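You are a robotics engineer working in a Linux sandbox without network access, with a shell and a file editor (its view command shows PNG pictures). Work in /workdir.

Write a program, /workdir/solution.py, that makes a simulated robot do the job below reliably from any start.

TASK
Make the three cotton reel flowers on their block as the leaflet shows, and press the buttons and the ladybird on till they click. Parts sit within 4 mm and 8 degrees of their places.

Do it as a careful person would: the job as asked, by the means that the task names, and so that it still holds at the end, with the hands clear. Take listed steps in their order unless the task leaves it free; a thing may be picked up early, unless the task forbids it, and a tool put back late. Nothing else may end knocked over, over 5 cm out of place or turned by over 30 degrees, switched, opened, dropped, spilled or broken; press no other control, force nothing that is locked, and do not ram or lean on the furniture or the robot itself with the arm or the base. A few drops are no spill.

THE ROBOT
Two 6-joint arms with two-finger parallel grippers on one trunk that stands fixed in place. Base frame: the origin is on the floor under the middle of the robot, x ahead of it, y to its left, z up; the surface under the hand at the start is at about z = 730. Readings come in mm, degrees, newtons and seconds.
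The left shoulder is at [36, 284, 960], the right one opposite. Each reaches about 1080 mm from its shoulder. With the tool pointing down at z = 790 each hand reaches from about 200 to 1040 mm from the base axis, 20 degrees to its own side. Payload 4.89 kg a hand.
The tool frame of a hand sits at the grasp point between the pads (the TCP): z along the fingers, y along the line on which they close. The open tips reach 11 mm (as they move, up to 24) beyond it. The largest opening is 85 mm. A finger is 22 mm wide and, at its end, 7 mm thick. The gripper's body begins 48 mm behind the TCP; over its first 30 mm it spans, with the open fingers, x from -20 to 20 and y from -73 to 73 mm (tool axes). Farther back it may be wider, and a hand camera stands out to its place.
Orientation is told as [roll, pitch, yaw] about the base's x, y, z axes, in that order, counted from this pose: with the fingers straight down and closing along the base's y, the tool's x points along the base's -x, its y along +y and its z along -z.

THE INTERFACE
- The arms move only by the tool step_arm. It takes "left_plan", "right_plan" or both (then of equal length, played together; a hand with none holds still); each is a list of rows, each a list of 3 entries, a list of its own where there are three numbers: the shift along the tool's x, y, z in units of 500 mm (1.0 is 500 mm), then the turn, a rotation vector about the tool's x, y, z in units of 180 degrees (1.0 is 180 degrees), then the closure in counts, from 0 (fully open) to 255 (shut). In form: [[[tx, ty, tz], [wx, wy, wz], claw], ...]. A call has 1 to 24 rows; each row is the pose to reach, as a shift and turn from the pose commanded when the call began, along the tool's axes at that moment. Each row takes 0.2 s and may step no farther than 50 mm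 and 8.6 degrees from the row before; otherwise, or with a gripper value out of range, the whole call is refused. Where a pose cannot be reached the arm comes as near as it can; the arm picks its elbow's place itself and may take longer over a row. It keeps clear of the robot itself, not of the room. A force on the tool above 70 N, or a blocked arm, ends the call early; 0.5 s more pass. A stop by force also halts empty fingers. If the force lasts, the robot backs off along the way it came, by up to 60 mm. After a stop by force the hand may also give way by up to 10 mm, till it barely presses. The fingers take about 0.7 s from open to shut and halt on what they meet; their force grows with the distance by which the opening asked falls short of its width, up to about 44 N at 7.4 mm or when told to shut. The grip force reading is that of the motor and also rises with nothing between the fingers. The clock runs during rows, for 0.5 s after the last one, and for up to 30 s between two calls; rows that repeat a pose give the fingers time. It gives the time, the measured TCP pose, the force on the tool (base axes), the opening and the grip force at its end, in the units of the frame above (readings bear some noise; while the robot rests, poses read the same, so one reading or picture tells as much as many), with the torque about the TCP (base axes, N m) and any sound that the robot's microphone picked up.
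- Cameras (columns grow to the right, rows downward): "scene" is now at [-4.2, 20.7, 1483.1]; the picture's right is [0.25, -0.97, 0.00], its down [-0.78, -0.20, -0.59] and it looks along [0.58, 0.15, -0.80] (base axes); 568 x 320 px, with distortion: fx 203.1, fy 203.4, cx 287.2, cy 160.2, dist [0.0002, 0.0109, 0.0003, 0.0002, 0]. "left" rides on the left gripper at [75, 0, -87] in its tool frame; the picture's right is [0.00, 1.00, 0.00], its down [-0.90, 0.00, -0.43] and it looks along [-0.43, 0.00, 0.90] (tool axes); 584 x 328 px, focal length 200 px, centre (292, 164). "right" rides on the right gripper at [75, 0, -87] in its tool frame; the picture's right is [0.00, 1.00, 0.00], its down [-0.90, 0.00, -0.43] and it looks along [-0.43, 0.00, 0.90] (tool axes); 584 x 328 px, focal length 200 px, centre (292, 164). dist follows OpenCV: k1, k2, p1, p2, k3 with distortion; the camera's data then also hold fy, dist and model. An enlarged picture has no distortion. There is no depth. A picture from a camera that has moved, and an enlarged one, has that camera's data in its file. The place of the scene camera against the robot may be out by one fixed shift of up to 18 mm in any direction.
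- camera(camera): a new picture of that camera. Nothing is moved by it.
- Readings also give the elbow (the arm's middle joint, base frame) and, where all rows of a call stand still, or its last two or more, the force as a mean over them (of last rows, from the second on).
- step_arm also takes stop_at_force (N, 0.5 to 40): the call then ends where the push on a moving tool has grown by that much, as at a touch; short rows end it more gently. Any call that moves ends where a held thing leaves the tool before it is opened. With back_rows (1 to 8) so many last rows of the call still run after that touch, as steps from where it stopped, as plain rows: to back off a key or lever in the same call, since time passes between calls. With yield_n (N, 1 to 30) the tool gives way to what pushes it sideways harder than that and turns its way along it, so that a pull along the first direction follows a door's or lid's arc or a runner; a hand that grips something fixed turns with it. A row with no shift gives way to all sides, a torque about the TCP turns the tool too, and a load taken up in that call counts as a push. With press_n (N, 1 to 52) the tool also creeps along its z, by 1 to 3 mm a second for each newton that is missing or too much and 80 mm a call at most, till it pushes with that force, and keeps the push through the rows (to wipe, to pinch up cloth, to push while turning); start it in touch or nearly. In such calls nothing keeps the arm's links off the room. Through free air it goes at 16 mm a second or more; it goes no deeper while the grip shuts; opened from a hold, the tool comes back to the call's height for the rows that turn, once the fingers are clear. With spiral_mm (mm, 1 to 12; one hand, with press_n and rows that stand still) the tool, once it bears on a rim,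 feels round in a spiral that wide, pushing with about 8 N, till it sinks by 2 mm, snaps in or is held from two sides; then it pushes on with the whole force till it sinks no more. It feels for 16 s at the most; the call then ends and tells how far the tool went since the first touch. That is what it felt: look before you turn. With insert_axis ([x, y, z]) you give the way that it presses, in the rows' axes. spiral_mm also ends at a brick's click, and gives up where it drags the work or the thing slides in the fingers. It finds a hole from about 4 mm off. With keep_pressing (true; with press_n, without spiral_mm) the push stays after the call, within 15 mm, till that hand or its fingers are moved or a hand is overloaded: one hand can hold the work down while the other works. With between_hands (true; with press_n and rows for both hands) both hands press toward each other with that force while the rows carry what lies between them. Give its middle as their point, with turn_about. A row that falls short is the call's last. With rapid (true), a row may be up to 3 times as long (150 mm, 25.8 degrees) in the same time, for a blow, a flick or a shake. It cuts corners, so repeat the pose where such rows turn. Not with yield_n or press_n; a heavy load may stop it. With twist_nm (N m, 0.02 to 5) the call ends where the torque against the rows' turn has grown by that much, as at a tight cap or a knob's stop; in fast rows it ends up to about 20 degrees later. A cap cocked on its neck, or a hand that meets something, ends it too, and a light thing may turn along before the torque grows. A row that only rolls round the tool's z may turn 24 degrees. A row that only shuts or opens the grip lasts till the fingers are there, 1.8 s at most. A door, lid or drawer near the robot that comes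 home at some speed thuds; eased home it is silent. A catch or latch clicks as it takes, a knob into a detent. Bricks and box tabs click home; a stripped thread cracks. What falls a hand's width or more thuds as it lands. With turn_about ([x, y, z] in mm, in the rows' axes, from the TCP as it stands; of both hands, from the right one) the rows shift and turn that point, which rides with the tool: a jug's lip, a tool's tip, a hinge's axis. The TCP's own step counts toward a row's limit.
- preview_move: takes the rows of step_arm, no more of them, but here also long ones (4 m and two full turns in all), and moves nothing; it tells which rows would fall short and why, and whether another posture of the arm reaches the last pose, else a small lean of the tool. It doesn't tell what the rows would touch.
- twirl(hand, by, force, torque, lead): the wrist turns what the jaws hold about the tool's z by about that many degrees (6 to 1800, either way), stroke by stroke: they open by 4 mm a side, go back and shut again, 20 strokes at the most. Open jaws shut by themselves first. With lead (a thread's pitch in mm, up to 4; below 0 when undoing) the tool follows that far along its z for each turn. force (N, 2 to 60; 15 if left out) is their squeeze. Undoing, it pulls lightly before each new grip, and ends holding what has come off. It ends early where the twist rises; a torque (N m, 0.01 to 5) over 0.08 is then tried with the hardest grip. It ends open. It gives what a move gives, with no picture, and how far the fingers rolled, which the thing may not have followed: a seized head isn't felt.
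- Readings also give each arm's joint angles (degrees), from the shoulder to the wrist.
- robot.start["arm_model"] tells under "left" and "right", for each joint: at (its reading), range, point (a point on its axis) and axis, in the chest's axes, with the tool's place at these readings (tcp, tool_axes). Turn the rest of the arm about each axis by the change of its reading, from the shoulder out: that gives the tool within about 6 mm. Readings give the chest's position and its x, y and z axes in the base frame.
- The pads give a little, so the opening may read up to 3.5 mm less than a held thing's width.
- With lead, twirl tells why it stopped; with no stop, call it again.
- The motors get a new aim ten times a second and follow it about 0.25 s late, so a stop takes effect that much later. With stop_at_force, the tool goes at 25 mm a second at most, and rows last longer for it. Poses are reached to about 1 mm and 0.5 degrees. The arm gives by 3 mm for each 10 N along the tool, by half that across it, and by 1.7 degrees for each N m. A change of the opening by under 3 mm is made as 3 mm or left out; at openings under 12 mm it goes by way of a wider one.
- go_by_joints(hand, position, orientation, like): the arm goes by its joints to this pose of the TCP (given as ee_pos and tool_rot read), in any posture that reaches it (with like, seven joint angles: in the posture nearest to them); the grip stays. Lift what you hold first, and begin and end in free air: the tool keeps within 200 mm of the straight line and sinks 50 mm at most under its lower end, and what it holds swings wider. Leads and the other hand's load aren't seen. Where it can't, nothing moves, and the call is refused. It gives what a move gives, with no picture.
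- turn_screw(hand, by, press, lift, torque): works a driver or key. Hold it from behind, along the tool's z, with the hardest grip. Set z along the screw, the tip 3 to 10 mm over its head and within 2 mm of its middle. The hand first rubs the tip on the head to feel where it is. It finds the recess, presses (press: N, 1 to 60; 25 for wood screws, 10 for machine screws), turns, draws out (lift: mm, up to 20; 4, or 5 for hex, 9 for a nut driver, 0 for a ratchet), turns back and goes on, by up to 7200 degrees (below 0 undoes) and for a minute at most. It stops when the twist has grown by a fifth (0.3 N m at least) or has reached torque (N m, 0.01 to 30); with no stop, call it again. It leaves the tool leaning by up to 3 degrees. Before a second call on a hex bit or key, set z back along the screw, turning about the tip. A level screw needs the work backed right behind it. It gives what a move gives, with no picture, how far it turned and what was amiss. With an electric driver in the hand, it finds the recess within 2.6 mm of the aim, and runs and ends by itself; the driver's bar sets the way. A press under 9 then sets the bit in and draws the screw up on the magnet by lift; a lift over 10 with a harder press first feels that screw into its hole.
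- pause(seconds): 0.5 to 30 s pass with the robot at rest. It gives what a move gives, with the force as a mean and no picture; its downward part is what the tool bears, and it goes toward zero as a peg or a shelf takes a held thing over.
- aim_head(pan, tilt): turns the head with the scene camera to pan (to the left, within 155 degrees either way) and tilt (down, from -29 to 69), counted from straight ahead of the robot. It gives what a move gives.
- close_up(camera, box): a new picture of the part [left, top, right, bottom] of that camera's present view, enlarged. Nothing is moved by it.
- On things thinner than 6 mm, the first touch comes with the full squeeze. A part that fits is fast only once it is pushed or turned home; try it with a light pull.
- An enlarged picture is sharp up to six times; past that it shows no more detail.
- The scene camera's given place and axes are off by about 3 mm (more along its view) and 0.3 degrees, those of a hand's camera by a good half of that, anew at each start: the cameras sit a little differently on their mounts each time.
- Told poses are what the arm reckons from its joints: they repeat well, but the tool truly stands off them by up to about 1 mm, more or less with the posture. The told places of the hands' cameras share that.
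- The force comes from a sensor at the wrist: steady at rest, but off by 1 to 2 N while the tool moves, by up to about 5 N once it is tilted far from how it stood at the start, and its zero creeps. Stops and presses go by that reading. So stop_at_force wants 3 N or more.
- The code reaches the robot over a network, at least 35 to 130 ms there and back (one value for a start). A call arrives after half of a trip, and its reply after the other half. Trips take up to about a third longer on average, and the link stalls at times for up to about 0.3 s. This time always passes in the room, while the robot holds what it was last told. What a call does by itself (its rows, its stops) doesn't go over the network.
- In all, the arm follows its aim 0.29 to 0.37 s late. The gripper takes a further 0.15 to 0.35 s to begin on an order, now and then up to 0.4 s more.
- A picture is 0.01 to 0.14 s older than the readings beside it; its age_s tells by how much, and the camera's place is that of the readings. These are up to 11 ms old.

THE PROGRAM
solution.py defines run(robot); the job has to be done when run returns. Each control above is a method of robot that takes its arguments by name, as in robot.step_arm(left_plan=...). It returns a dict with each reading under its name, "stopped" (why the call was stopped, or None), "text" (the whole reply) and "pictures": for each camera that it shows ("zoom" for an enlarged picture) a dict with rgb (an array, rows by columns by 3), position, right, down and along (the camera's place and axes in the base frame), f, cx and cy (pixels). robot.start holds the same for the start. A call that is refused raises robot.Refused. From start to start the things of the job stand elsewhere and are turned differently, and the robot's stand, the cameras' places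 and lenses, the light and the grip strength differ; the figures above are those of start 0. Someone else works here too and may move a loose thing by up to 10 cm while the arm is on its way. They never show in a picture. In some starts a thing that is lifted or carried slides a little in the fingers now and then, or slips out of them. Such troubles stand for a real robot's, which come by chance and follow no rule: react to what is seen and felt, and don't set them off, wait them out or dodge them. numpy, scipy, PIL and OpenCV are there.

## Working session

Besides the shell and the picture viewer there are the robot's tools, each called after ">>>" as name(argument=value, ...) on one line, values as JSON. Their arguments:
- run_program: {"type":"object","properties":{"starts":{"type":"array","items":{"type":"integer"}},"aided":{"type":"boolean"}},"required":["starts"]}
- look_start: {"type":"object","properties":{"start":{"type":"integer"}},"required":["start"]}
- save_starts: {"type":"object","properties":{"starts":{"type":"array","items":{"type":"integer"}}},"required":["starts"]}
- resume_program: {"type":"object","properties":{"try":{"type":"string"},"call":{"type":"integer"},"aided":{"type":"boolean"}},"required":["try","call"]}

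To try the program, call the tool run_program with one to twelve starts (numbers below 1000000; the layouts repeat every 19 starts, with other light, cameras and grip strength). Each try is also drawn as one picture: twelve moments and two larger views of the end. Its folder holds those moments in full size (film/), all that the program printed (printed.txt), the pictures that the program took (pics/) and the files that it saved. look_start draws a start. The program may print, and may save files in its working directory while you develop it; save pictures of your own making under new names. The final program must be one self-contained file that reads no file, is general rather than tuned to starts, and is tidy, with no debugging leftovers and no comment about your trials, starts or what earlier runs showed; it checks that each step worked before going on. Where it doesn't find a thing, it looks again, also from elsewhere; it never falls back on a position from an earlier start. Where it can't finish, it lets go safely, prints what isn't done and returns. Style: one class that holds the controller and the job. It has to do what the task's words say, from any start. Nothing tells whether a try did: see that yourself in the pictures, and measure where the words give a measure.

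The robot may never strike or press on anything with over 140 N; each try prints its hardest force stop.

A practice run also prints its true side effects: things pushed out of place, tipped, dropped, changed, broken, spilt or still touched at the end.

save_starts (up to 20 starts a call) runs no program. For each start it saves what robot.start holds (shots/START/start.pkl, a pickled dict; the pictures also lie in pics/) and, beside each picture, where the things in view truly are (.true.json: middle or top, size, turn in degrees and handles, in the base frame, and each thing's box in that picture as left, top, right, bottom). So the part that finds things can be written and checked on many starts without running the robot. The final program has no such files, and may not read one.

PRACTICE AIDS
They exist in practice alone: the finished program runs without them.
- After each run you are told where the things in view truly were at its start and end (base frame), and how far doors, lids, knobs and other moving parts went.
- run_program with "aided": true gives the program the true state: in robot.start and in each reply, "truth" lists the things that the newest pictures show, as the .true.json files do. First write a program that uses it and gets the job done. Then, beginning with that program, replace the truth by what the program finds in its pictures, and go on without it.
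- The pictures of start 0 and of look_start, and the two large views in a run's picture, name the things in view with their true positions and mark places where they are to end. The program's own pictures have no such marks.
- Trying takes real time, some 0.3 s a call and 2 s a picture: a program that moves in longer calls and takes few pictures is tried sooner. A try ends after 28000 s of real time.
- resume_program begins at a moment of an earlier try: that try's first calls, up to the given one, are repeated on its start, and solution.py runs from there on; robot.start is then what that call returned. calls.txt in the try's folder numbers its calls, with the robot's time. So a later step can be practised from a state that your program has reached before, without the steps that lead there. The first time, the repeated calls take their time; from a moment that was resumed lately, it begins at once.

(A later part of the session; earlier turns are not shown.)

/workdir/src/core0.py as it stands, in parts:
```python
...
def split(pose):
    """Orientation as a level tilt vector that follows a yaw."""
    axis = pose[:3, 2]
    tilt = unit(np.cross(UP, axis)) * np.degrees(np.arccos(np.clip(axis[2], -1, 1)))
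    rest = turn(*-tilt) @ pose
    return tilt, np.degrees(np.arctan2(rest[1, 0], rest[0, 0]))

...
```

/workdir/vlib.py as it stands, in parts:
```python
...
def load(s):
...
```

```bash
cd /workdir && cat src/vis0.py src/vis1.py
```

```text
WOOD = np.array([0.23, -0.29])
HUES = {"purple": (38, 85, 0.35), "pink": (5, 38, 0.4), "red": (-25, 3, 0.7), "orange": (-66, -35, 0.72),
        "yellow": (-97, -68, 0.6), "green": (-160, -100, 0.2)}
HOLES = (-82.0, 0.0, 82.0)
LEAVES = np.array([(x + dx, dy, 0) for x in HOLES for dx, dy in ((-17.6, 21.1), (15.7, 22.8), (-13.4, -23.8))])
MOUNT = shift(*CAMERA_PLACE) @ turn(y=CAMERA_TILT) @ turn(z=90)
OWN, TIMBER, DARK = 1, 2, 3


def project(view, points):
    local = (points - view.pose[:3, 3]) @ view.pose[:3, :3]
    return local[..., :2] / np.maximum(local[..., 2:], 1) * view.focal + view.centre

def rays(view, pixels):
    flat = (np.asarray(pixels, float) - view.centre) / view.focal
    return unit(np.concatenate([flat, np.ones_like(flat[..., :1])], -1) @ view.pose[:3, :3].T)

def at_height(view, pixels, height):
    along, eye = rays(view, pixels), view.pose[:3, 3]
    return eye + along * (height - eye[2]) / np.minimum(along[..., 2:], -0.02)

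def sample(image, pixels):
    return ndimage.map_coordinates(image, [pixels[..., 1], pixels[..., 0]], order=1, mode="nearest")

def make_view(picture, tcp=None):
    logs = np.log(cv2.GaussianBlur(picture["rgb"].astype(np.float32), (0, 0), 0.9) + 5)
    pose = shift(*picture["position"])
    pose[:3, :3] = Rotation.from_matrix(np.c_[picture["right"], picture["down"], picture["along"]]).as_matrix()
    if tcp is not None:
        pose[:3, 3] = tcp[:3, 3] - pose[:3, :3] @ inverse(MOUNT)[:3, 3]
    return Record(pose=pose, told=pose, focal=picture["f"], centre=np.array([picture["cx"], picture["cy"]]) - 0.5,
                  light=logs.mean(2), tint=logs[..., ::2] - logs[..., 1:2], maps={}, rgb=picture["rgb"])

def likeness(view, colour):
    if colour not in view.maps:
        low, high, least = HUES[colour]
        red, blue = view.tint[..., 0], view.tint[..., 1]
        low, high = np.radians([low, high])
        if colour == "orange":
            least = np.interp(view.light, (3.0, 4.0, 4.5, 5.0), (0.88, 0.79, 0.6, 0.5))
        sides = np.minimum(blue * np.cos(low) - red * np.sin(low), red * np.sin(high) - blue * np.cos(high))
        view.maps[colour] = np.minimum(np.hypot(red, blue) - least, 3 * sides).astype(np.float32)
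    return view.maps[colour]

def blobs(view, colour, height):
    mask = cv2.morphologyEx((likeness(view, colour) > 0).astype(np.uint8), cv2.MORPH_OPEN, np.ones((2, 2)), anchor=(0, 0)) if 0 else (likeness(view, colour) > 0)
    labels, _ = ndimage.label(mask)
    found = []
    for number, box in enumerate(ndimage.find_objects(labels), 1):
        rows, columns = np.nonzero(labels[box] == number)
        if len(rows) < 10:
            continue
        pixels = np.c_[columns + box[1].start, rows + box[0].start]
        points = at_height(view, pixels, height)
        depth = (points - view.pose[:3, 3]) @ view.pose[:3, 2]
        areas = depth ** 3 / view.focal ** 2 / (view.pose[2, 3] - height)
        middle = areas @ points / areas.sum()
        cut = pixels.min() == 0 or (pixels.max(0) + 1 == mask.shape[::-1]).any()
        found.append(Record(middle=middle, area=areas.sum(), points=points, pixels=pixels, cut=cut, view=view))
    return found

def match_leaves(points, slack):
    best, most = None, 0
    spots, model = points[:, 0] + 1j * points[:, 1], LEAVES[:, 0] + 1j * LEAVES[:, 1]
    for a, b in itertools.combinations(spots, 2):
        for c, d in itertools.permutations(model, 2):
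            if abs(c - d) > 60 and abs(abs(a - b) - abs(c - d)) < slack:
                spin = (a - b) / (c - d) / abs((a - b) / (c - d))
                middle = (a + b - spin * (c + d)) / 2
                gaps = abs((middle + spin * model)[:, None] - spots).min(1)
                score = np.maximum(1 - (gaps / slack) ** 2 / 4, 0).sum()
                if score > most:
                    best, most = shift(middle.real, middle.imag, points[0, 2]) @ turn(z=np.degrees(np.angle(spin))), score
    return best, most

def solid(points, label=OWN, plane=None):
    return Record(points=np.array(points, float), label=label, plane=plane)

def lathe(profile, count=32):
    angles = np.linspace(0, 2 * np.pi, count, endpoint=False)
    return np.array([(r * np.cos(a), r * np.sin(a), z) for r, z in profile for a in angles])

def facing(z, sign):
    return np.array([0, 0, sign, -sign * z], float)

def opening_mark(radius, z, sign):
    return solid(lathe([(radius, z)], 20), DARK, facing(z, sign))

def layers(solids, eye):
    """The solids of a shape from the farthest to the nearest."""
    ahead = [s.plane is not None and s.plane[:3] @ eye + s.plane[3] > 0 for s in solids]
    return [s for s, a in zip(solids[::-1], ahead[::-1]) if not a and s.plane is not None] + [s for s, a in zip(solids, ahead) if a or s.plane is None]

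def draw(shape, pose, view, scale=1.0):
    """Paints a shape's labels as the view would show them; also gives each solid's outline."""
    size = (np.array(view.light.shape) * scale).astype(int)
    labels, outlines = np.zeros(size, np.uint8), []
    for piece in layers(shape.solids, carry(inverse(pose), view.pose[:3, 3])):
        pixels = (project(view, carry(pose, piece.points)) + 0.5) * scale - 0.5
        hull = cv2.convexHull(pixels.astype(np.float32), returnPoints=False)[:, 0]
        cv2.fillConvexPoly(labels, np.round(np.clip(pixels[hull], -4000, 4000) * 16).astype(np.int32), piece.label, shift=4)
        outlines.append((piece.label, piece.points[hull]))
    return labels, outlines

def find_edges(shape, pose, view, reach):
    """Pairs points on the shape's visible outlines with the nearest fitting edge in the picture."""
    labels, outlines = draw(shape, pose, view)
    points, onward, inner = [], [], []
    for label, loop in outlines:
        loop = np.vstack([loop, loop[:1]])
        length = np.r_[0, np.cumsum(np.linalg.norm(np.diff(loop, axis=0), axis=1))]
        marks = np.arange(0.5, length[-1] - 0.5, shape.spacing)
        points.append(np.stack([np.interp(marks, length, c) for c in loop.T], 1))
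        onward.append(np.stack([np.interp(marks + 0.4, length, c) - np.interp(marks - 0.4, length, c) for c in loop.T], 1))
        inner.append(np.full(len(marks), label))
    points, onward, inner = np.vstack(points), np.vstack(onward), np.concatenate(inner)
    pixels = project(view, carry(pose, points))
    normal = unit(project(view, carry(pose, points + onward)) - pixels) @ [[0, -1], [1, 0]]
    size = ((carry(pose, points) - view.pose[:3, 3]) @ view.pose[:3, 2]) / view.focal
    inside, outside = (ndimage.map_coordinates(labels, (pixels + d * normal).T[::-1], order=0, cval=9) for d in (-1.6, 2.2))
    keep = (inside == inner) & (outside != inner) & (outside != 9)
    points, pixels, normal, size, inner, outside = (a[keep] for a in (points, pixels, normal, size, inner, outside))
    if not keep.any():
        return None
    span = np.ceil((reach + 1.5) / np.median(size))
    steps = np.arange(-span, span + 0.1, 0.5)
    track = pixels[:, None] + steps[:, None] * normal[:, None]
    own = sample(likeness(view, shape.colour), track)
    fading, light, red, blue = (ndimage.gaussian_filter1d(a, 1.5, order=1, mode="nearest") * 6 for a in
                                (-own, sample(view.light, track), sample(view.tint[..., 0], track), sample(view.tint[..., 1], track)))
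    change = np.sqrt(light ** 2 / 3 + red ** 2 + blue ** 2)
    rim = int(1.5 / np.median(size))
    behind, beyond = (ndimage.maximum_filter1d(own, 2 * rim + 1, origin=o) > -0.05 for o in (rim, -rim))
    leaving, entering = (np.sqrt(change * np.clip(s * fading, 0, change)) for s in (1, -1))
    strength = np.select([(inner == OWN)[:, None], (inner == DARK)[:, None], (outside == OWN)[:, None]],
                         [leaving * behind, light / 2, entering * beyond], change)
    score = strength * np.exp(-0.5 * (steps * size[:, None] / reach) ** 2)
    peak = score[:, 3:-3].argmax(1) + 3
    left, top, right = (strength[np.arange(len(peak)), peak + d] for d in (-2, 0, 2))
    offset = steps[peak] + np.clip((right - left) / np.maximum(4 * top - 2 * left - 2 * right, 1e-6), -1, 1)
    return Record(view=view, points=points, normal=normal * size[:, None], found=pixels + offset[:, None] * normal,
                  weight=np.clip(top / 0.12 - 0.3, 0, 1), inner=inner, outside=outside)

def misses(edges, pose):
    return np.concatenate([((project(e.view, carry(pose, e.points)) - e.found) * e.normal).sum(1) for e in edges])

def refine(shape, pose, views, reaches=(3, 2, 1.2, 0.7, 0.5), spread=(20, 20, 20, 60, 60, 60), pivot=None, debug=None):
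    """Moves a pose till the shape's outlines lie on the pictures' edges; gives it with the share of them that do."""
    pivot = pose @ shift(z=shape.height / 2) if pivot is None else pivot
    rest, change = inverse(pivot) @ pose, np.zeros(6)
    def moved(x):
        return pivot @ shift(*x[:3]) @ turn(*x[3:]) @ rest
    for reach in reaches:
        edges = [e for e in (find_edges(shape, moved(change), view, reach) for view in views) if e]
        if not edges:
            return pose, 0.0
        weight = np.concatenate([e.weight for e in edges])
        for _ in range(4):
            error = misses(edges, moved(change))
            slope = np.stack([misses(edges, moved(change + 0.01 * d)) - error for d in np.eye(6)], 1) / 0.01
            trust = weight / (1 + (error / (0.25 * reach)) ** 2)
            prior = 1.0 / np.square(spread)
            change = change - np.linalg.solve(slope.T * trust @ slope + np.diag(prior), slope.T * trust @ error + prior * change)
    if debug is not None: debug[:] = edges
    return moved(change), float(np.mean(weight * (abs(misses(edges, moved(change))) < 0.45)))

def shape(kind, colour, solids, radius, height, spacing=1.0, period=0.0, **more):
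    return Record(kind=kind, colour=colour, solids=solids, radius=radius, height=height, spacing=spacing, period=period, **more)

def button_shape(q=(11, 8.9, 9.7, 10.4)):
    body = solid(lathe([(q[0], 0), (q[0], q[1]), (q[2], q[3])]))
    return shape("button", "yellow", [body, opening_mark(2.7, 0, -1)], 11, 10.5)

def ladybird_shape(q=(12.2, 12.3, 6.1, 11, 8.9, 9.05, 11.9, 4.8, 14.35, 10.6, 4.8, 4.6, 4.9, -3.6, 13.6, 8.8, 1.6, 12.3, 4.4, 6.4, 12.95, 1.45)):
    def ball(centre, radius):
        return lathe([(radius * np.cos(a), radius * np.sin(a)) for a in np.radians(np.arange(-75, 76, 25))], 12) + centre
    solids = [solid(lathe([(q[0], 0), (q[1], q[2]), (q[3], q[4]), (q[5], q[6]), (q[7], q[8])]))]
    head = ball((0, -q[9], q[10]), q[11])
    solids.append(solid(head[np.hypot(head[:, 0], head[:, 1]) > np.interp(head[:, 2], [0, q[2], q[4], q[6]], [q[0], q[1], q[3], q[5]]) - 0.6], DARK, np.array([0, -0.95, 0.3, -13])))
    for x, y, z in np.reshape(q[12:21], (3, 3)):
        for spot in np.array([(x, y, z), (-x, y, z)]):
            normal = unit(spot - (0, 0, -1))
            solids.append(solid(ball(spot, q[21]), DARK, np.r_[normal, -normal @ spot]))
    return shape("ladybird", "red", solids + [opening_mark(2.7, 0, -1)], 12.5, 14.5, period=360.0)

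def flower_shape(colour, count, q=(.6, .92, 1, .75, .21, 1.5, 1.4, 1.9, 3.2, 5.2, 29, 8.1, 12, 2.8)):
    q=np.array(q); q[:5]*={6:6.8,7:6.2,8:5.8}[count]
    petal = np.array([(r, s * w, z) for r, w, z in zip((8, 13, 18, 24, q[10]), q[:5], q[5:10]) for s in (-1, 1)])
    solids = [solid(carry(turn(z=360 * k / count), petal)) for k in range(count)]
    solids += [solid(lathe([(q[11], 0), (q[11], q[12])], 20)), opening_mark(q[13], q[12], 1), opening_mark(q[13], 0, -1)]
    return shape("flower", colour, solids, 29, 12, 1.5, 360 / count)

def reel_shape(colour, q=(14.6, 16, 4, 4.4, 38.3)):
    solids = [solid(lathe([(q[0], q[2]), (q[0], 40 - q[2])])),
              solid(lathe([(q[1], 40 - q[2]), (q[1], 40)]), TIMBER, facing(40 - q[2], 1)), opening_mark(q[3], q[4], 1),
              solid(lathe([(q[1], 0), (q[1], q[2])]), TIMBER, facing(q[2], -1)), opening_mark(q[3], 40 - q[4], -1)]
    return shape("reel", colour, solids, 16, 40, 1.3)

def stem_shape(length, q=(4, 19, 2.5, 1.5, 1.5)):
    solids = [solid(lathe([(q[0], 0), (q[0], length - q[1])], 20)),
              solid(lathe([(q[2], length - q[1]), (q[2], length - q[3]), (q[4], length)], 20), TIMBER, facing(length - q[1], 1))]
    return shape("stem", "green", solids, 4, length, 1.2)

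def meeting_point(views, pixels):
    across = [np.eye(3) - np.outer(r, r) for r in (rays(v, p) for v, p in zip(views, pixels))]
    return np.linalg.solve(sum(across), sum(a @ v.pose[:3, 3] for a, v in zip(across, views)))

def patch(shape, view, near, scale):
    """The shape's colour round a place, reduced by scale."""
    mask = cv2.resize(likeness(view, shape.colour), None, fx=scale, fy=scale, interpolation=cv2.INTER_AREA) > 0
    labels, count = ndimage.label(mask)
    if not count:
        return None
    numbers = np.arange(1, count + 1)
    middles = np.array(ndimage.center_of_mass(mask, labels, numbers))[:, ::-1]
    reach = np.hypot(shape.radius, shape.height / 2) * scale * view.focal / ((near - view.pose[:3, 3]) @ view.pose[:3, 2])
    gaps = np.linalg.norm(middles - project(view, near) * scale, axis=1)
    chief = np.argmax(ndimage.sum(mask, labels, numbers) * np.exp(-(gaps / reach) ** 2))
    return np.isin(labels, numbers[np.linalg.norm(middles - middles[chief], axis=1) < reach])

def search(shape, views, near, scale=0.25, keep=4):
    """Finds the pose of a loose part from several views, whichever way it lies."""
    masks = [patch(shape, view, near, scale) for view in views]
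    if any(mask is None for mask in masks):
        return None, 0.0, 0.0
    middles = [np.argwhere(mask).mean(0)[::-1] for mask in masks]
    middle = meeting_point(views, [(m + 0.5) / scale - 0.5 for m in middles])
    def overlap(pose):
        shares, aims = [], []
        for view, mask, seen in zip(views, masks, middles):
            pixels = np.argwhere(draw(shape, pose, view, scale)[0] == OWN)[:, ::-1]
            slide = seen - pixels.mean(0) if len(pixels) else np.zeros(2)
            common = sample(mask.astype(np.float32), pixels + slide).sum()
            shares.append(common / (len(pixels) + mask.sum() - common))
            aims.append(project(view, carry(pose, [0, 0, shape.height / 2])) + slide / scale)
        return np.mean(shares), shift(*meeting_point(views, aims) - carry(pose, [0, 0, shape.height / 2])) @ pose
    tilts = {"reel": (20, 90), "flower": (20, 162), "button": (35, 90, 145), "ladybird": (32, 148)}[shape.kind]
    axes = [turn(), turn(x=180)][:1 if shape.kind == "reel" else 2]
    axes += [turn(z=a) @ turn(y=t) @ turn(z=-a) for t in tilts for a in range(0, 360, 20 if t == 90 else 45)]
    spins = np.arange(0, shape.period or 1, 10 if shape.kind == "flower" else 45)
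    ranked = sorted((max((overlap(shift(*middle) @ axis @ turn(z=spin) @ shift(z=-shape.height / 2)) for spin in spins), key=lambda o: o[0])
                     for axis in axes), key=lambda o: -o[0])
    results = []
    for _, pose in ranked[:keep]:
        pose, share = refine(shape, pose, views)
        if shape.kind == "ladybird":
            pose = max((overlap(pose @ turn(z=spin)) for spin in range(0, 360, 10)), key=lambda o: o[0])[1]
            pose, share = refine(shape, pose, views)
        results.append((pose, share, overlap(pose)[0]))
    pose, share, cover = max(results, key=lambda r: r[1] * r[2])
    return pose, share, cover
```

```bash
cd /workdir && cat src/vis2.py src/collect.py vlib.py 2>/dev/null || (ls; find . -name 'vlib.py')
```

```text
LEAFLET = np.array([(0, -210, 0), (0, 210, 0), (135, 210, 265), (135, -210, 265)], float)
BOARD = np.array([(-140, -100, 8), (-140, 100, 8), (140, 100, 8), (140, -100, 8)], float)

def mosaic(tiles, table, grain=1.5):
    """Joins pictures taken from one place into a single view that looks straight down."""
    pose = shift(*tiles[0].pose[:3, 3]) @ turn(z=-90) @ turn(x=180)
    size = (int(1400 / grain), int(800 / grain))
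    view = Record(pose=pose, told=pose, focal=(pose[2, 3] - table) / grain, centre=np.zeros(2), maps={})
    view.centre = -project(view, np.array([1000, 880, table]))
    points = at_height(view, np.dstack(np.meshgrid(np.arange(size[0]), np.arange(size[1]))), table)
    joined, best = np.zeros(size[::-1] + (3,), np.float32), np.zeros(size[::-1]); view.rgb=np.zeros(size[::-1]+(3,),np.uint8)
    for tile in tiles:
        pixels = project(tile, points).astype(np.float32)
        margin = np.minimum(pixels, np.array(tile.light.shape[::-1]) - 1 - pixels).min(2)
        better = margin > best
        joined[better] = cv2.remap(np.dstack([tile.light, tile.tint]), pixels, None, cv2.INTER_LINEAR)[better]
        view.rgb[better] = cv2.remap(tile.rgb, pixels, None, cv2.INTER_LINEAR)[better]
        best = np.maximum(best, margin)
    view.light, view.tint = joined[..., 0], joined[..., 1:]
    return view

def paleness(view):
    """+1 on paper and boards, -1 on wood, 0 where it is too dark to tell."""
    return np.clip((0.2 - view.tint @ unit(WOOD)) / 0.1, -1, 1) * (view.light > 3.3)

def best_placing(view, image, inner, outer, xs, ys, table):
    """The level pose at which the image is highest at the inner points and lowest at the outer ones."""
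    points, signs = np.vstack([inner, outer]), np.r_[np.ones(len(inner)) / len(inner), -np.ones(len(outer)) / len(outer)] / 2
    grid, image = np.meshgrid(xs, ys, np.arange(-12, 13, 4)), image.astype(np.float32)
    for blur, step in ((4, 2.5), (1.5, 0.8), (1, 0)):
        x, y, yaw = (g.reshape(-1, 1) for g in grid)
        level = (points[:, 0] + 1j * points[:, 1]) * np.exp(1j * np.radians(yaw)) + x + 1j * y
        world = np.dstack([level.real, level.imag, 0 * x + points[:, 2] + table])
        scores = sample(cv2.GaussianBlur(image, (0, 0), blur), project(view, world)) @ signs
        k = scores.argmax()
        grid = np.meshgrid(*(v[k, 0] + np.arange(-4, 5) * step * s for v, s in ((x, 1), (y, 1), (yaw, 0.4))))
    return shift(x[k, 0], y[k, 0], table) @ turn(z=yaw[k, 0]), scores[k]

def border(corners, counts, gap):
    """Points just inside and just outside a flat outline, so many along each side."""
    inner, outer = [], []
    for a, b, c, count in zip(corners, np.roll(corners, -1, 0), np.roll(corners, -2, 0), counts):
        line = np.linspace(a, b, count + 2)[1:-1]
        inner.append(line + gap * unit(c - b))
        outer.append(line - gap * unit(c - b))
    return np.vstack(inner), np.vstack(outer)

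def find_leaflet(view, table):
    foot = np.vstack([LEAFLET[:2], LEAFLET[[1, 0]] + 0.35 * (LEAFLET[2] - LEAFLET[1])])
    inner, outer = border(foot, (16, 7, 0, 7), 5)
    inner = np.vstack([inner, border(foot, (10, 0, 0, 0), 45)[0]])
    return best_placing(view, paleness(view), inner, outer, np.arange(450, 860, 8), np.arange(-150, 450, 8), table)

def blank(image, view, points):
    hull = cv2.convexHull(np.clip(project(view, points), -4000, 4000).astype(np.int32))
    cv2.fillConvexPoly(image, hull, 0)

def find_boards(view, leaflet):
    image = paleness(view).astype(np.float32)
    blank(image, view, carry(leaflet, LEAFLET))
    inner, outer = border(BOARD, (7, 9, 7, 9), 6)
    inner = np.vstack([inner, border(BOARD, (3, 3, 3, 3), 50)[0]])
    x, y, table = leaflet[:3, 3]
    return [best_placing(view, image, inner, outer, np.arange(x - 270, x - 20, 8), y + side * np.arange(150, 420, 8), table) for side in (1, -1)]

def clumps(view, colour, height, allowed, gap=4.0):
    """Patches of a colour, with near ones joined, as they would lie at a height."""
    mask = cv2.morphologyEx(((likeness(view, colour) > 0) & (allowed > 0)).astype(np.uint8), cv2.MORPH_OPEN, np.ones((2, 2), np.uint8))
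    grow = int(gap * view.focal / (view.pose[2, 3] - height) / 2)
    labels = ndimage.label(cv2.dilate(mask, np.ones((2 * grow + 1,) * 2, np.uint8)))[0] * mask
    found = []
    for number, box in enumerate(ndimage.find_objects(labels), 1):
        pixels = np.argwhere(labels[box] == number)[:, ::-1] + (box[1].start, box[0].start)
        points = at_height(view, pixels, height)
        areas = ((points - view.pose[:3, 3]) @ view.pose[:3, 2]) ** 3 / view.focal ** 2 / (view.pose[2, 3] - height)
        middle = areas @ points / areas.sum()
        across = unit(np.cross(UP, middle - view.pose[:3, 3] + 1e-6))
        found.append(Record(middle=middle, area=areas.sum(), points=points, pixels=pixels, width=np.ptp(points @ across),
                            vivid=np.percentile(likeness(view, colour)[pixels[:, 1], pixels[:, 0]], 90),
                            length=max(cv2.minAreaRect(points[:, :2].astype(np.float32))[1])))
    return found
import pickle
LOG=open('log.txt','w')
def log(*a): print(*a,file=LOG,flush=True)
np.set_printoptions(suppress=True,precision=2,linewidth=200)
def run(robot):
    c=Core(robot); out=[]
    def shot(h,tag,P=None,half=None,box=None,**meta):
        if P is not None:
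            if h=='scene': p=robot.start['pictures']['scene']; o,A,f,cc=p['position'],np.c_[p['right'],p['down'],p['along']],p['f'],(p['cx'],p['cy'])
            else:
                T=c.tcp(h)@shift(*CAMERA_PLACE)@turn(y=CAMERA_TILT)@turn(z=90); o,A,f,cc=T[:3,3],T[:3,:3],200.1,(292,164)
            q=(P-o)@A; u,v=q[:2]/q[2]*f+cc; r=half*f/q[2]
            box=[max(0,u-r*1.78),max(0,v-r),min(584 if h!='scene' else 568,u+r*1.78),min(328 if h!='scene' else 320,v+r)]
        pic=robot.camera(camera=h)['pictures'][h] if box is None else robot.close_up(camera=h,box=[float(b) for b in box])['pictures']['zoom']
        out.append(dict(tag=tag,hand=h,pic=pic,tcp=None if h=='scene' else c.tcp(h),**meta))
    for h,s in (('left',1),('right',-1)):
        c.move(h,tool((400,330*s,1130),0)); log(h,c.state[h+'_joint angles'],c.state[h+'_elbow'],c.arm(h,c.tcp(h)))
    truth=robot.camera(camera='scene')['truth']; names={t['name'] for t in truth}
    truth+= [t for t in robot.start['truth'] if t['name'] not in names]
    T=lambda n:[t for t in truth if n in t['name']]
    shot('scene','scene')
    for y in (560,280,0,-260): shot('scene','tile',np.array([540,y,730.]),240)
    if T('leaflet'): L=np.array(T('leaflet')[0]['centre']); ly=T('leaflet')[0]['yaw']+90
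    else: L=np.array(T('long')[0]['centre'])+[141,-338,0]; L[2]=863; ly=0
    shot('scene','leaflet',L-[30,0,0],150)
    LF=shift(L[0],L[1])@turn(z=ly)
    def obst(skip=None):
        o=[prism(np.eye(4),5000,5000,0,730),prism(LF@shift(250),100,2000,0,3000),prism(LF@shift(y=800),2000,100,0,3000),prism(LF@shift(-22,505),0,0,120,800)]
        o+=[prism(LF@shift(22*k/2),96-22*k/2,210,0,730+265*(k+1)/6) for k in range(6)]
        o+=[prism(LF@shift(-236,s*280),140,100,0,738) for s in(-1,1)]+[prism(LF@shift(-141,280),15,85,0,764)]
        for t in truth:
            if t is skip or 'leaflet' in t['name'] or 'board' in t['name']: continue
            F=shift(*t['centre'])@turn(z=t['yaw'])
            o.append(prism(F,125,44,0,772) if 'block' in t['name'] else prism(F,0,0,t['size'][0]/2+(8 if t['tilt'] else 0),t['foot_top_z'][1]))
        return np.array(o)
    O=obst()
    def travel(h,G):
        r=c.route(h,G,O)
        if r is None: log('NO ROUTE',h,G[:3,3]); return False
        ok=c.follow(h,r,2); e=inverse(G)@c.tcp(h); a=c.arm(h,G)
        log(h,G[:3,3],'err',e[:3,3],rotvec(e),'roll %.0f'%a.roll,c.state[h+'_joint angles'][6],'stretch %.0f'%a.stretch,c.state['stopped'] or '')
        if np.linalg.norm(e[:3,3])>2.5: c.aim[h]=c.tcp(h); log(c.state['text'][:300])
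        return ok
    def look(h,t,P,half,tag):
        c.opening[h]=85.
        best=None
        for H in (70,100,140,180):
            for yaw in (0,-30,30,-60,60,-90,90,-130,130):
                poses=[tool(P,yaw)@shift(-x*(H+87)/157,-y*(H+87)/157,-H) for x,y in ((75*157/(H+87),0),(-10,60),(-10,-60))]
                if min(c.clearance(h,p,85,O) for p in poses)>10: best=poses; break
            if best: break
        if not best: log('NO LOOK',tag,P); return
        for k,p in enumerate(best):
            if not travel(h,p): return
            if k==0: shot(h,'wide',truth=t)
            shot(h,tag,P,half,truth=t)
    B=T('block')[0]; Bp=np.array([*B['centre'][:2],766.])
    for h,s in (('right',-1),('left',1)):
        for yaw,lean,d in ((0,0,(0,0)),(100,0,(0,0)),(-100,0,(0,0)),(0,-25,(0,0)),(-60*s,25,(0,0)),(120*s,25,(0,0))):
            G=tool(Bp,yaw,lean)@shift(0,0,-110)
            if c.clearance(h,G,85,O)>10 and travel(h,G): shot(h,'block',Bp,120,truth=B)
            else: log('skip',h,yaw,lean)
        for t in truth:
            n=t['name']; P=np.array(t['centre'],float)
            if h=='right' and any(k in n for k in('tin','button','lady')): look(h,t,P,50 if 'tin' in n else 32,n)
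            if h=='left' and 'reel' in n: look(h,t,P,45,n)
            if h=='left' and 'green stem' in n: look(h,t,np.array([*P[:2],t['foot_top_z'][1]-30]),85,n)
        travel(h,tool((400,330*s,1130),0))
    pickle.dump(dict(views=out,truth=truth),open('data.pkl','wb'))
    print(len(out))
import pickle,glob,sys,time
exec(open('/workdir/src/core0.py').read()); exec(open('/workdir/src/vis0.py').read())
np.set_printoptions(suppress=True,precision=2,linewidth=200)
def load(s):
    d=pickle.load(open(glob.glob(f'/workdir/runs/011_start{s}/data.pkl')[0],'rb')); V=d['views']
    for v in V: v['v']=make_view(v['pic'],v['tcp']) if v['tag']!='scene' else None
    cal={}
    for h in('left','right','scene'):
        px=np.concatenate([v['v'].tint[60:220,150:430].reshape(-1,2) for v in V if v['hand']==h and v['tag'] in('block','tile')])
        px=px[(px[:,0]>.1)&(px[:,1]<-.1)]; w=np.median(px,0)-WOOD
        for v in V:
            if v['hand']==h and v['v']: v['v'].tint=(v['v'].tint-w).astype(np.float32)
        if h=='scene': continue
        vs=[v['v'] for v in V if v['hand']==h and v['tag']=='block']; data=[]
        for v in vs:
            L=[b for b in blobs(v,'green',766) if 90<b.area<190 and not b.cut]
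            if len(L)<3: continue
            B,sc=match_leaves(np.array([b.middle for b in L]),4)
            if sc>6: B0=B
            v.L=L
        for v in vs:
            L=getattr(v,'L',[]); Am=np.median([b.area for b in L])
            for b in L:
                g=np.linalg.norm(carry(B0,LEAVES)-b.middle,axis=1)
                if g.min()<10 and abs(b.area/Am-1)<.07: data.append((v,project(v,b.middle),g.argmin()))
        def res(x):
            M=shift(*x[:3])@turn(*x[3:6]); B=B0@shift(*x[6:9])@turn(z=x[9]); W=carry(B,LEAVES)
            for v in vs: v.pose=v.told@M
            return np.r_[np.ravel([(at_height(v,uv,B[2,3])-W[j])[:2] for v,uv,j in data]),x[:3]*.1,x[3:6],x[8]*.3]
        r=least_squares(res,np.zeros(10),loss='soft_l1',f_scale=.3); res(r.x)
        M=shift(*r.x[:3])@turn(*r.x[3:6]); B=B0@shift(*r.x[6:9])@turn(z=r.x[9])
        cal[h]=(r.x[:6],B[:3,3],split(B)[1],len(data),np.sqrt(np.mean(r.fun[:-7]**2)),Am)
        for v in V:
            if v['hand']==h: v['v'].pose=v['v'].told@M; v['v'].maps={}
    return V,d['truth'],cal
def groups(V,key):
    return [(v['truth'],[V[i+k]['v'] for k in(1,2,3)]) for i,v in enumerate(V) if v['tag']=='wide' and key in v['truth']['name'] and i+3<len(V) and V[i+3]['tag']==v['truth']['name']]
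def overlay(shape,pose,view,half=None,size=300,reach=.6):
    e=find_edges(shape,pose,view,reach); c=project(view,carry(pose,[0,0,shape.height/2])); z=(pose[:3,3]-view.pose[:3,3])@view.pose[:3,2]
    r=(half or shape.radius*1.5)*view.focal/z; k=size/2/r
    im=cv2.warpAffine(view.rgb[...,::-1].copy(),np.array([[k,0,size/2-k*c[0]],[0,k,size/2-k*c[1]]]),(size,size),flags=cv2.INTER_CUBIC)
    im=cv2.convertScaleAbs(im,alpha=min(2.5,130/max(np.median(im),1)))
    if e:
        for p,w,m in zip(project(view,carry(pose,e.points)),e.weight,misses([e],pose)):
            cv2.circle(im,tuple(np.round(((p-c)*k+size/2)*16).astype(int)),16,(0,255,0) if w>.5 and abs(m)<.45 else (255,0,0) if w<=.5 else (0,0,255),-1,shift=4)
    return im
def sheet(ims,cols,name='/workdir/pics/m.png'):
    ims=list(ims)
    while len(ims)%cols: ims.append(ims[0]*0)
    cv2.imwrite(name,np.vstack([np.hstack(ims[i:i+cols]) for i in range(0,len(ims),cols)]))
if __name__=='__main__':
    for s in range(19,29):
        V,T,cal=load(s); print(s,[t['centre'] for t in T if 'block' in t['name']])
        for h in cal: print('  ',h,*[np.round(x,2) for x in cal[h]])
```

```bash
cd /workdir && cat t_sur.py t_fit.py src/t1.py && head -c 3500 all_truth.txt && ls runs && ls start0/pics shots/0 shots/0/pics
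```

```text
from vlib import *
exec(open('/workdir/src/vis1.py').read()); exec(open('/workdir/src/vis2.py').read())
ims=[]; ST={}
for s in range(19,29):
    V,T,cal=load(s); t0=time.time(); m=mosaic([v['v'] for v in V if v['tag']=='tile'],730)
    Lf,a=find_leaflet(m,730); B=find_boards(m,Lf)
    al=np.ones(m.light.shape,np.uint8); blank(al,m,carry(Lf,LEAFLET*[1,1.02,1]-[4,0,0]))
    G=clumps(m,'green',766,al,0); L=[g for g in G if 45<g.area<220 and g.length<35]
    Bl,sc=match_leaves(np.array([g.middle for g in L]),4)
    tb=[t for t in T if 'block' in t['name']][0]; bias=Bl[:3,3]-[*tb['centre'][:2],766]
    tl=[t for t in T if 'long' in t['name']][0]['centre']
    print(s,'leaflet',(Lf[:2,3]-bias[:2]-np.array(tl[:2])-[45,-338]).round(),round(split(Lf)[1],1),round(a,2),'boards',[((inverse(Lf)@b)[:2,3].round().tolist(),round(split(b)[1],1).item(),round(float(c),2)) for b,c in B],'block',bias[:2].round(),round(wrap(split(Bl)[1]-tb['yaw']),1),len(L),round(sc,1),'%.1fs'%(time.time()-t0))
    for col,h in(('green',764),('purple',748),('pink',748),('orange',748),('red',744),('yellow',742)):
        for c in clumps(m,col,h,al):
            if c.area<40 or (col=='green' and c.area<250): continue
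            key={'red':'lady','yellow':'button'}.get(col,col); cand=[t for t in T if key in t['name']]
            d=[np.linalg.norm(at_height(m,project(m,np.array(t['centre'])),h)[:2]-(c.middle-bias)[:2]) for t in cand]; t=cand[np.argmin(d)]
            ST.setdefault(t['name'] if min(d)<30 else 'other '+col,[]).append([c.area,c.width,c.length,c.vivid,min(d),s,*(c.middle[:2]-Lf[:2,3])])
    im=m.rgb[...,::-1].copy()
    for P in [carry(Lf,LEAFLET)]+[carry(b,BOARD) for b,_ in B]: cv2.polylines(im,[project(m,P).astype(np.int32)],True,(0,0,255))
    ims.append(cv2.resize(im,None,fx=.7,fy=.7,interpolation=cv2.INTER_AREA))
for k in sorted(ST):
    a=np.array(ST[k]); print(k,len(a),'min',a.min(0)[:5].round(2),'max',a.max(0)[:5].round(2))
    if 'other' in k: print(a[np.argsort(-a[:,0])][:14].round(2))
sheet(ims[3:5]+ims[7:9],2)
from vlib import *
exec(open('/workdir/src/vis1.py').read())
SH={'button':button_shape(),'lady':ladybird_shape()}
for c,n in(('pink',6),('purple',8),('orange',7)): SH[c+' tin']=flower_shape(c,n); SH[c+' cotton']=reel_shape(c)
if __name__=='__main__':
  keys=sys.argv[1].split(','); ims=[]; R={}
  for s in range(19,29):
    V,T,cal=load(s)
    for k,sh in SH.items():
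        if not any(x in k for x in keys): continue
        for t,vs in groups(V,k):
            t0=time.time(); pose,share,cover=search(sh,vs,np.array(t["centre"])+[3,-2,2])
            if pose is None: print(s,k,"none"); ims+=[overlay(sh,shift(*t["centre"]),v,45,250) for v in vs]; continue
            tilt,yaw=split(pose)
            R.setdefault(k,[]).append((s,t,pose))
            R.setdefault('e'+k,[]).append(np.r_[carry(pose,[0,-1.4*(k=='lady'),sh.height/2])-t['centre'],np.linalg.norm(tilt)-t['tilt'],wrap(yaw-t['yaw'],sh.period) if sh.period else 0,share,cover]); e=R['e'+k][-1]
            if abs(e[:3]).max()<2 and abs(e[3:5]).max()<4.5 and share*cover>.45: continue
            print(s,k,carry(pose,[0,0,sh.height/2])-t['centre'],'tilt %.1f/%d'%(np.linalg.norm(tilt),t['tilt']),'yaw %.1f'%wrap(yaw-t['yaw'],sh.period) if sh.period else '','%.2f %.2f %.1fs'%(share,cover,time.time()-t0))
            ims.append(overlay(sh,pose,vs[1],np.hypot(sh.radius,sh.height/2)*1.15,250))
  for k in SH:
    if 'e'+k in R: e=np.array(R['e'+k]); print(k,len(e),'median',np.median(e,0),'sd',e.std(0),'min',e[:,5:].min(0))
  if ims: sheet(ims,6,'pics/m%s.png'%keys[0][:2])
  pickle.dump(R,open('fit_%s.pkl'%keys[0],'wb'))
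np.set_printoptions(suppress=True,precision=2,linewidth=200)
LOG=open('log.txt','w')
def log(*a): print(*a,file=LOG,flush=True)
def run(robot):
    import pickle
    c=Core.__new__(Core); c.robot=robot; c.state=robot.pause(seconds=.5); c.aim={h:c.tcp(h) for h in HANDS}; c.opening={h:85. for h in HANDS}; c.base=np.array([60,420,960.])
    def prev(h,poses):
        steps=[inverse(c.aim[h])@p for p in poses]
        r=robot.preview_move(**{h+'_plan':[[list(s[:3,3]/500),list(rotvec(s)/180),0] for s in steps]}); return r
    h='right'; G=tool((512,250,766),0,-25)@shift(0,0,-110)
    P=c.line(h,c.aim[h],G); r=prev(h,P); log(len(P),list(r.keys()),r['text'])
    log([round(c.arm(h,p).roll) for p in P])
    c.follow(h,P,2); log([l for l in c.state['text'].split('\n') if not l.startswith('left')])
    c.aim[h]=c.tcp(h); c.move(h,tool((450,-300,1000),0))
    for P in [(310,-287,755),(286,-162,755),(300,-420,760),(300,-420,830),(300,-420,900),(280,-420,950),(260,-420,1000),(330,-420,760),(315,-420,760),(330,-420,830)]:
        G=tool(P,0); a=c.arm(h,G,0); log(P,a and round(a.stretch),prev(h,[G])['text'][:260].replace('\n',' '))
    for yaw in (-90,90,150):
      for P in [(320,-420,780),(340,-420,780),(370,-420,780)]:
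        G=tool(P,yaw); a=c.arm(h,G,0); log(P,yaw,a and round(a.stretch),prev(h,[tool(P,yaw/2),G])['text'][:200].replace('\n',' '))
    # fine positioning
    rng=np.random.default_rng(0)
    for k in range(5):
        P=np.array([480,120,900.])+rng.uniform(-40,40,3); G=tool(P,rng.uniform(-60,60))
        c.move(h,G); e=[c.tcp(h)[:3,3]-P]
        P=P+np.r_[rng.uniform(-1.5,1.5,2),0]
        for i in range(5):
            c.follow(h,[shift(*(P-c.tcp(h)[:3,3]))@c.aim[h]],1); e.append(c.tcp(h)[:3,3]-P)
        c.move(h,shift(z=-12)@c.aim[h],stride=1.5,settle=0,stop_at_force=4); e.append(c.tcp(h)[:3,3]-P)
        log('A',*[x[:2] for x in e])
    for k in range(5):
        P=np.array([480,120,900.])+rng.uniform(-40,40,3); G=tool(P,rng.uniform(-60,60))
        c.move(h,G); e=[]
        for i in range(5):
            d=np.r_[rng.uniform(-1.5,1.5,2),-6]; a=c.tcp(h)[:3,3]
            c.move(h,shift(*d)@c.aim[h],stride=2,settle=1); e.append(c.tcp(h)[:3,3]-c.aim[h][:3,3])
        log('B',*[x[:2] for x in e])
=== start 0
[522.1, 204.0, 1053.6] [564.4, -216.1, 994.5] [0.0, 0.0, 0.0] [0.0, 0.0, 0.0] [0.1, 0.0, 960.1] [14.2, 53.5] (320, 568, 3) 203.1 (328, 584, 3) 200.1
   flower block [452.0, 192.0, 751.0] [250.0, 88.0, 42.0] 37.0 0 [730.0, 772.0]
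   flower leaflet [726.0, 200.0, 863.0] [420.0, 193.0, 265.0] -90.0 0 [730.0, 995.0]
   long green stem [585.0, 538.0, 828.0] [8.0, 8.0, 169.0] 90.0 0 [744.0, 913.0]
   medium green stem [585.0, 480.0, 814.0] [8.0, 8.0, 141.0] 90.0 0 [744.0, 885.0]
   orange cotton reel [521.0, 444.0, 758.0] [32.0, 30.0, 40.0] 92.0 0 [738.0, 778.0]
   orange tin flower [551.0, -23.0, 744.0] [56.0, 57.0, 12.0] -15.0 0 [738.0, 750.0]
   petal board [490.0, -80.0, 734.0] [200.0, 280.0, 8.0] -90.0 0 [730.0, 738.0]
   pink cotton reel [385.0, 597.0, 754.0] [32.0, 30.0, 40.0] 36.0 18 [728.0, 779.0]
   pink tin flower [688.0, -98.0, 736.0] [58.0, 52.0, 12.0] -139.0 0 [730.0, 742.0]
   purple cotton reel [362.0, 501.0, 758.0] [32.0, 30.0, 40.0] -24.0 0 [738.0, 778.0]
   purple tin flower [432.0, -168.0, 744.0] [58.0, 58.0, 12.0] -97.0 0 [738.0, 750.0]
   short green stem [585.0, 422.0, 801.0] [8.0, 8.0, 114.0] 90.0 0 [744.0, 858.0]
   wooden ladybird [474.0, 15.0, 745.0] [25.0, 28.0, 15.0] 38.0 0 [738.0, 753.0]
   yellow button [373.0, 15.0, 743.0] [22.0, 22.0, 11.0] -180.0 0 [738.0, 749.0]
   yellow button [584.0, -195.0, 735.0] [22.0, 22.0, 11.0] 44.0 0 [730.0, 741.0]
   yellow button [689.0, -195.0, 735.0] [22.0, 22.0, 11.0] 102.0 0 [730.0, 741.0]
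=== start 1
[635.6, 211.9, 1033.6] [642.2, -315.5, 1049.6] [0.0, 0.0, 0.0] [0.0, 0.0, 0.0] [0.0, -0.0, 959.9] [11.3, 53.9] (320, 568, 3) 230.3 (328, 584, 3) 200.1
   flower block [465.0, 153.0, 751.0] [250.0, 88.0, 42.0] -98.0 0 [730.0, 772.0]
   flower leaflet [717.0, 147.0, 863.0] [420.0, 193.0, 265.0] -89.0 0 [730.0, 995.0]
   long green stem [568.0, 482.0, 828.0] [8.0, 8.0, 169.0] 91.0 0 [744.0, 913.0]
   medium green stem [569.0, 424.0, 814.0] [8.0, 8.0, 141.0] 91.0 0 [744.0, 885.0]
   orange cotton reel [354.0, 391.0, 758.0] [32.0, 30.0, 40.0] -158.0 0 [738.0, 778.0]
   orange tin flower [563.0, -53.0, 744.0] [56.0, 57.0, 12.0] -110.0 0 [738.0, 750.0]
   pink cotton reel [518.0, 442.0, 758.0] [32.0, 30.0, 40.0] 85.0 0 [738.0, 778.0]
   pink tin flower [635.0, -229.0, 742.0] [58.0, 52.0, 12.0] -8.0 21 [725.0, 760.0]
   purple cotton reel [505.0, 493.0, 758.0] [32.0, 30.0, 40.0] 77.0 0 [738.0, 778.0]
   purple tin flower [507.0, -244.0, 742.0] [58.0, 58.0, 12.0] -148.0 20 [722.0, 761.0]
   short green stem [570.0, 366.0, 801.0] [8.0, 8.0, 114.0] 91.0 0 [744.0, 858.0]
   stem board [474.0, 422.0, 747.0] [200.0, 280.0, 34.0] -89.0 0 [730.0, 764.0]
   wooden ladybird [432.0, -32.0, 743.0] [25.0, 28.0, 15.0] 61.0 28 [728.0, 757.0]
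   yellow button [367.0, -73.0, 743.0] [22.0, 22.0, 11.0] 59.0 0 [738.0, 749.0]
   yellow button [560.0, -123.0, 743.0] [22.0, 22.0, 11.0] -130.0 0 [738.0, 749.0]
   yellow button [611.0, -115.0, 743.0] [22.0, 22.0, 11.0] -97.0 0 [738.0, 749.0]
=== start 2
[545.6, 130.1, 1060.9] [535.3, -311.0, 987.3] [0.0, 0.0, 0.1] [0.0, 0.0, 0.1] [-0.1, 0.1, 960.0] [9.6, 52.3] (320, 568, 3) 213.2 (328, 584, 3) 200.1
   flower block [508.0, 80.0, 751.0] [250.0, 88.0, 42.0] 33.0 0 [730.0, 772.0]
   flower leaflet [776.0, 100.0, 863.0] [420.0, 193.0, 265.0] -90.0 0 [730.0, 995.0]
   long green stem [635.0, 438.0, 828.0] [8.0, 8.0, 169.0] 90.0 0 [744.0, 913.0]
   medium green stem [635.0, 380.0, 814.0] [8.0, 8.0, 141.0] 90.0 0 [744.0, 885.0]
   orange cotton reel [530.0002_start0
003_start0
004_start0
005_start0
006_start0
007_start0
007_start1
007_start4
007_start6
008_start0
009_start3
010_start0
011_start19
011_start20
011_start21
011_start22
011_start23
011_start24
011_start25
011_start26
011_start27
011_start28
012_start26
shots/0:
pics
start.pkl

shots/0/pics:
000_left.json
000_left.png
000_left.true.json
000_right.json
000_right.png
000_right.true.json
000_scene.json
000_scene.png
000_scene.true.json

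start0/pics:
000_left.json
000_left.png
000_right.json
000_right.png
000_scene.json
000_scene.png
```

View /workdir/start0/pics/000_scene.png

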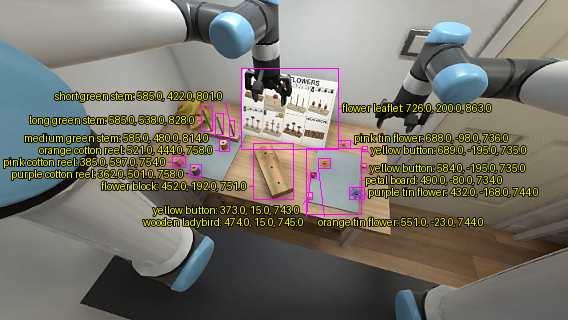

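```bash
cd /workdir && cat > t_leaf.py <<'E'
import pickle,glob,cv2,numpy as np
ims=[]
for s in (19,22,25,28):
    d=pickle.load(open(f'runs/011_start{s}/data.pkl','rb'))
    ims+=[v['pic']['rgb'][...,::-1] for v in d['views'] if v['tag']=='leaflet']
    print(ims[-1].shape)
ims=[cv2.resize(i,(640,360),interpolation=cv2.INTER_CUBIC) for i in ims]
cv2.imwrite('pics/m.png',np.vstack([np.hstack(ims[:2]),np.hstack(ims[2:])]))
E
python3 t_leaf.py; python3 - <<'E'
import re
s=None
for l in open('/workdir/all_truth.txt'):
    if l.startswith('==='): s=l.split()[-1]; continue
    m=re.match(r'\s+(.*?) \[(.*?)\] \[(.*?)\] (\S+) (\d+) \[(.*?)\]',l)
    if not m: continue
    if int(m[5])>3: print(s,m[1],m[2].replace('.0',''),'tilt',m[5],m[6].replace('.0',''))
    if 'block' in m[1]: print(s,'--block',m[2].replace('.0',''),m[4])
E
```

```text
(319, 568, 3)
(319, 568, 3)
(319, 568, 3)
(319, 568, 3)
0 --block 452, 192, 751 37.0
0 pink cotton reel 385, 597, 754 tilt 18 728, 779
1 --block 465, 153, 751 -98.0
1 pink tin flower 635, -229, 742 tilt 21 725, 760
1 purple tin flower 507, -244, 742 tilt 20 722, 761
1 wooden ladybird 432, -32, 743 tilt 28 728, 757
2 --block 508, 80, 751 33.0
2 pink tin flower 656, -293, 740 tilt 16 727, 753
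2 wooden ladybird 465, -75, 743 tilt 34 728, 759
3 --block 556, 203, 751 104.0
3 pink cotton reel 551, 616, 745 tilt 90 730, 760
3 pink tin flower 591, -184, 743 tilt 24 726, 760
3 wooden ladybird 634, 27, 743 tilt 28 730, 756
3 yellow button 424, -185, 741 tilt 40 730, 753
4 --block 407, 110, 751 130.0
4 pink tin flower 588, -171, 742 tilt 19 723, 760
4 purple cotton reel 326, 497, 754 tilt 17 728, 779
4 wooden ladybird 470, -74, 743 tilt 36 726, 760
4 yellow button 419, -75, 741 tilt 41 728, 754
5 --block 435, 120, 751 -105.0
5 wooden ladybird 293, -165, 743 tilt 31 730, 756
5 yellow button 319, -75, 741 tilt 40 727, 754
6 --block 472, 66, 751 -95.0
6 pink tin flower 633, -281, 743 tilt 23 723, 763
6 wooden ladybird 553, -120, 742 tilt 23 728, 756
7 --block 512, 250, 751 172.0
7 purple tin flower 543, -233, 743 tilt 23 722, 764
7 yellow button 395, -135, 741 tilt 38 727, 755
8 --block 496, 138, 751 -141.0
8 orange cotton reel 382, 364, 754 tilt 18 729, 779
8 pink cotton reel 424, 547, 754 tilt 17 728, 780
9 --block 471, 145, 751 -12.0
10 --block 480, 178, 751 -167.0
10 yellow button 432, -238, 740 tilt 29 730, 750
11 --block 596, 188, 751 -98.0
11 purple cotton reel 368, 498, 745 tilt 90 723, 767
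11 yellow button 440, 32, 741 tilt 84 726, 756
12 --block 431, 260, 751 35.0
13 --block 570, 75, 751 45.0
13 wooden ladybird 445, -160, 742 tilt 25 727, 757
13 yellow button 742, -208, 740 tilt 31 728, 752
14 --block 406, 175, 751 -160.0
14 orange tin flower 469, -18, 740 tilt 16 724, 756
14 pink tin flower 589, -157, 741 tilt 19 723, 759
14 yellow button 286, -162, 741 tilt 90 726, 756
15 --block 459, 133, 751 42.0
15 orange tin flower 335, -246, 741 tilt 20 725, 758
15 purple tin flower 520, -293, 741 tilt 17 726, 756
16 --block 576, 280, 751 -82.0
16 pink cotton reel 538, 666, 745 tilt 90 725, 765
16 pink tin flower 703, -135, 742 tilt 21 723, 762
16 wooden ladybird 440, 57, 742 tilt 26 727, 756
17 --block 560, 201, 751 -84.0
17 pink tin flower 467, -189, 741 tilt 19 727, 756
17 wooden ladybird 503, 27, 742 tilt 29 727, 758
17 yellow button 453, 26, 740 tilt 34 728, 753
18 --block 436, 71, 751 47.0
```

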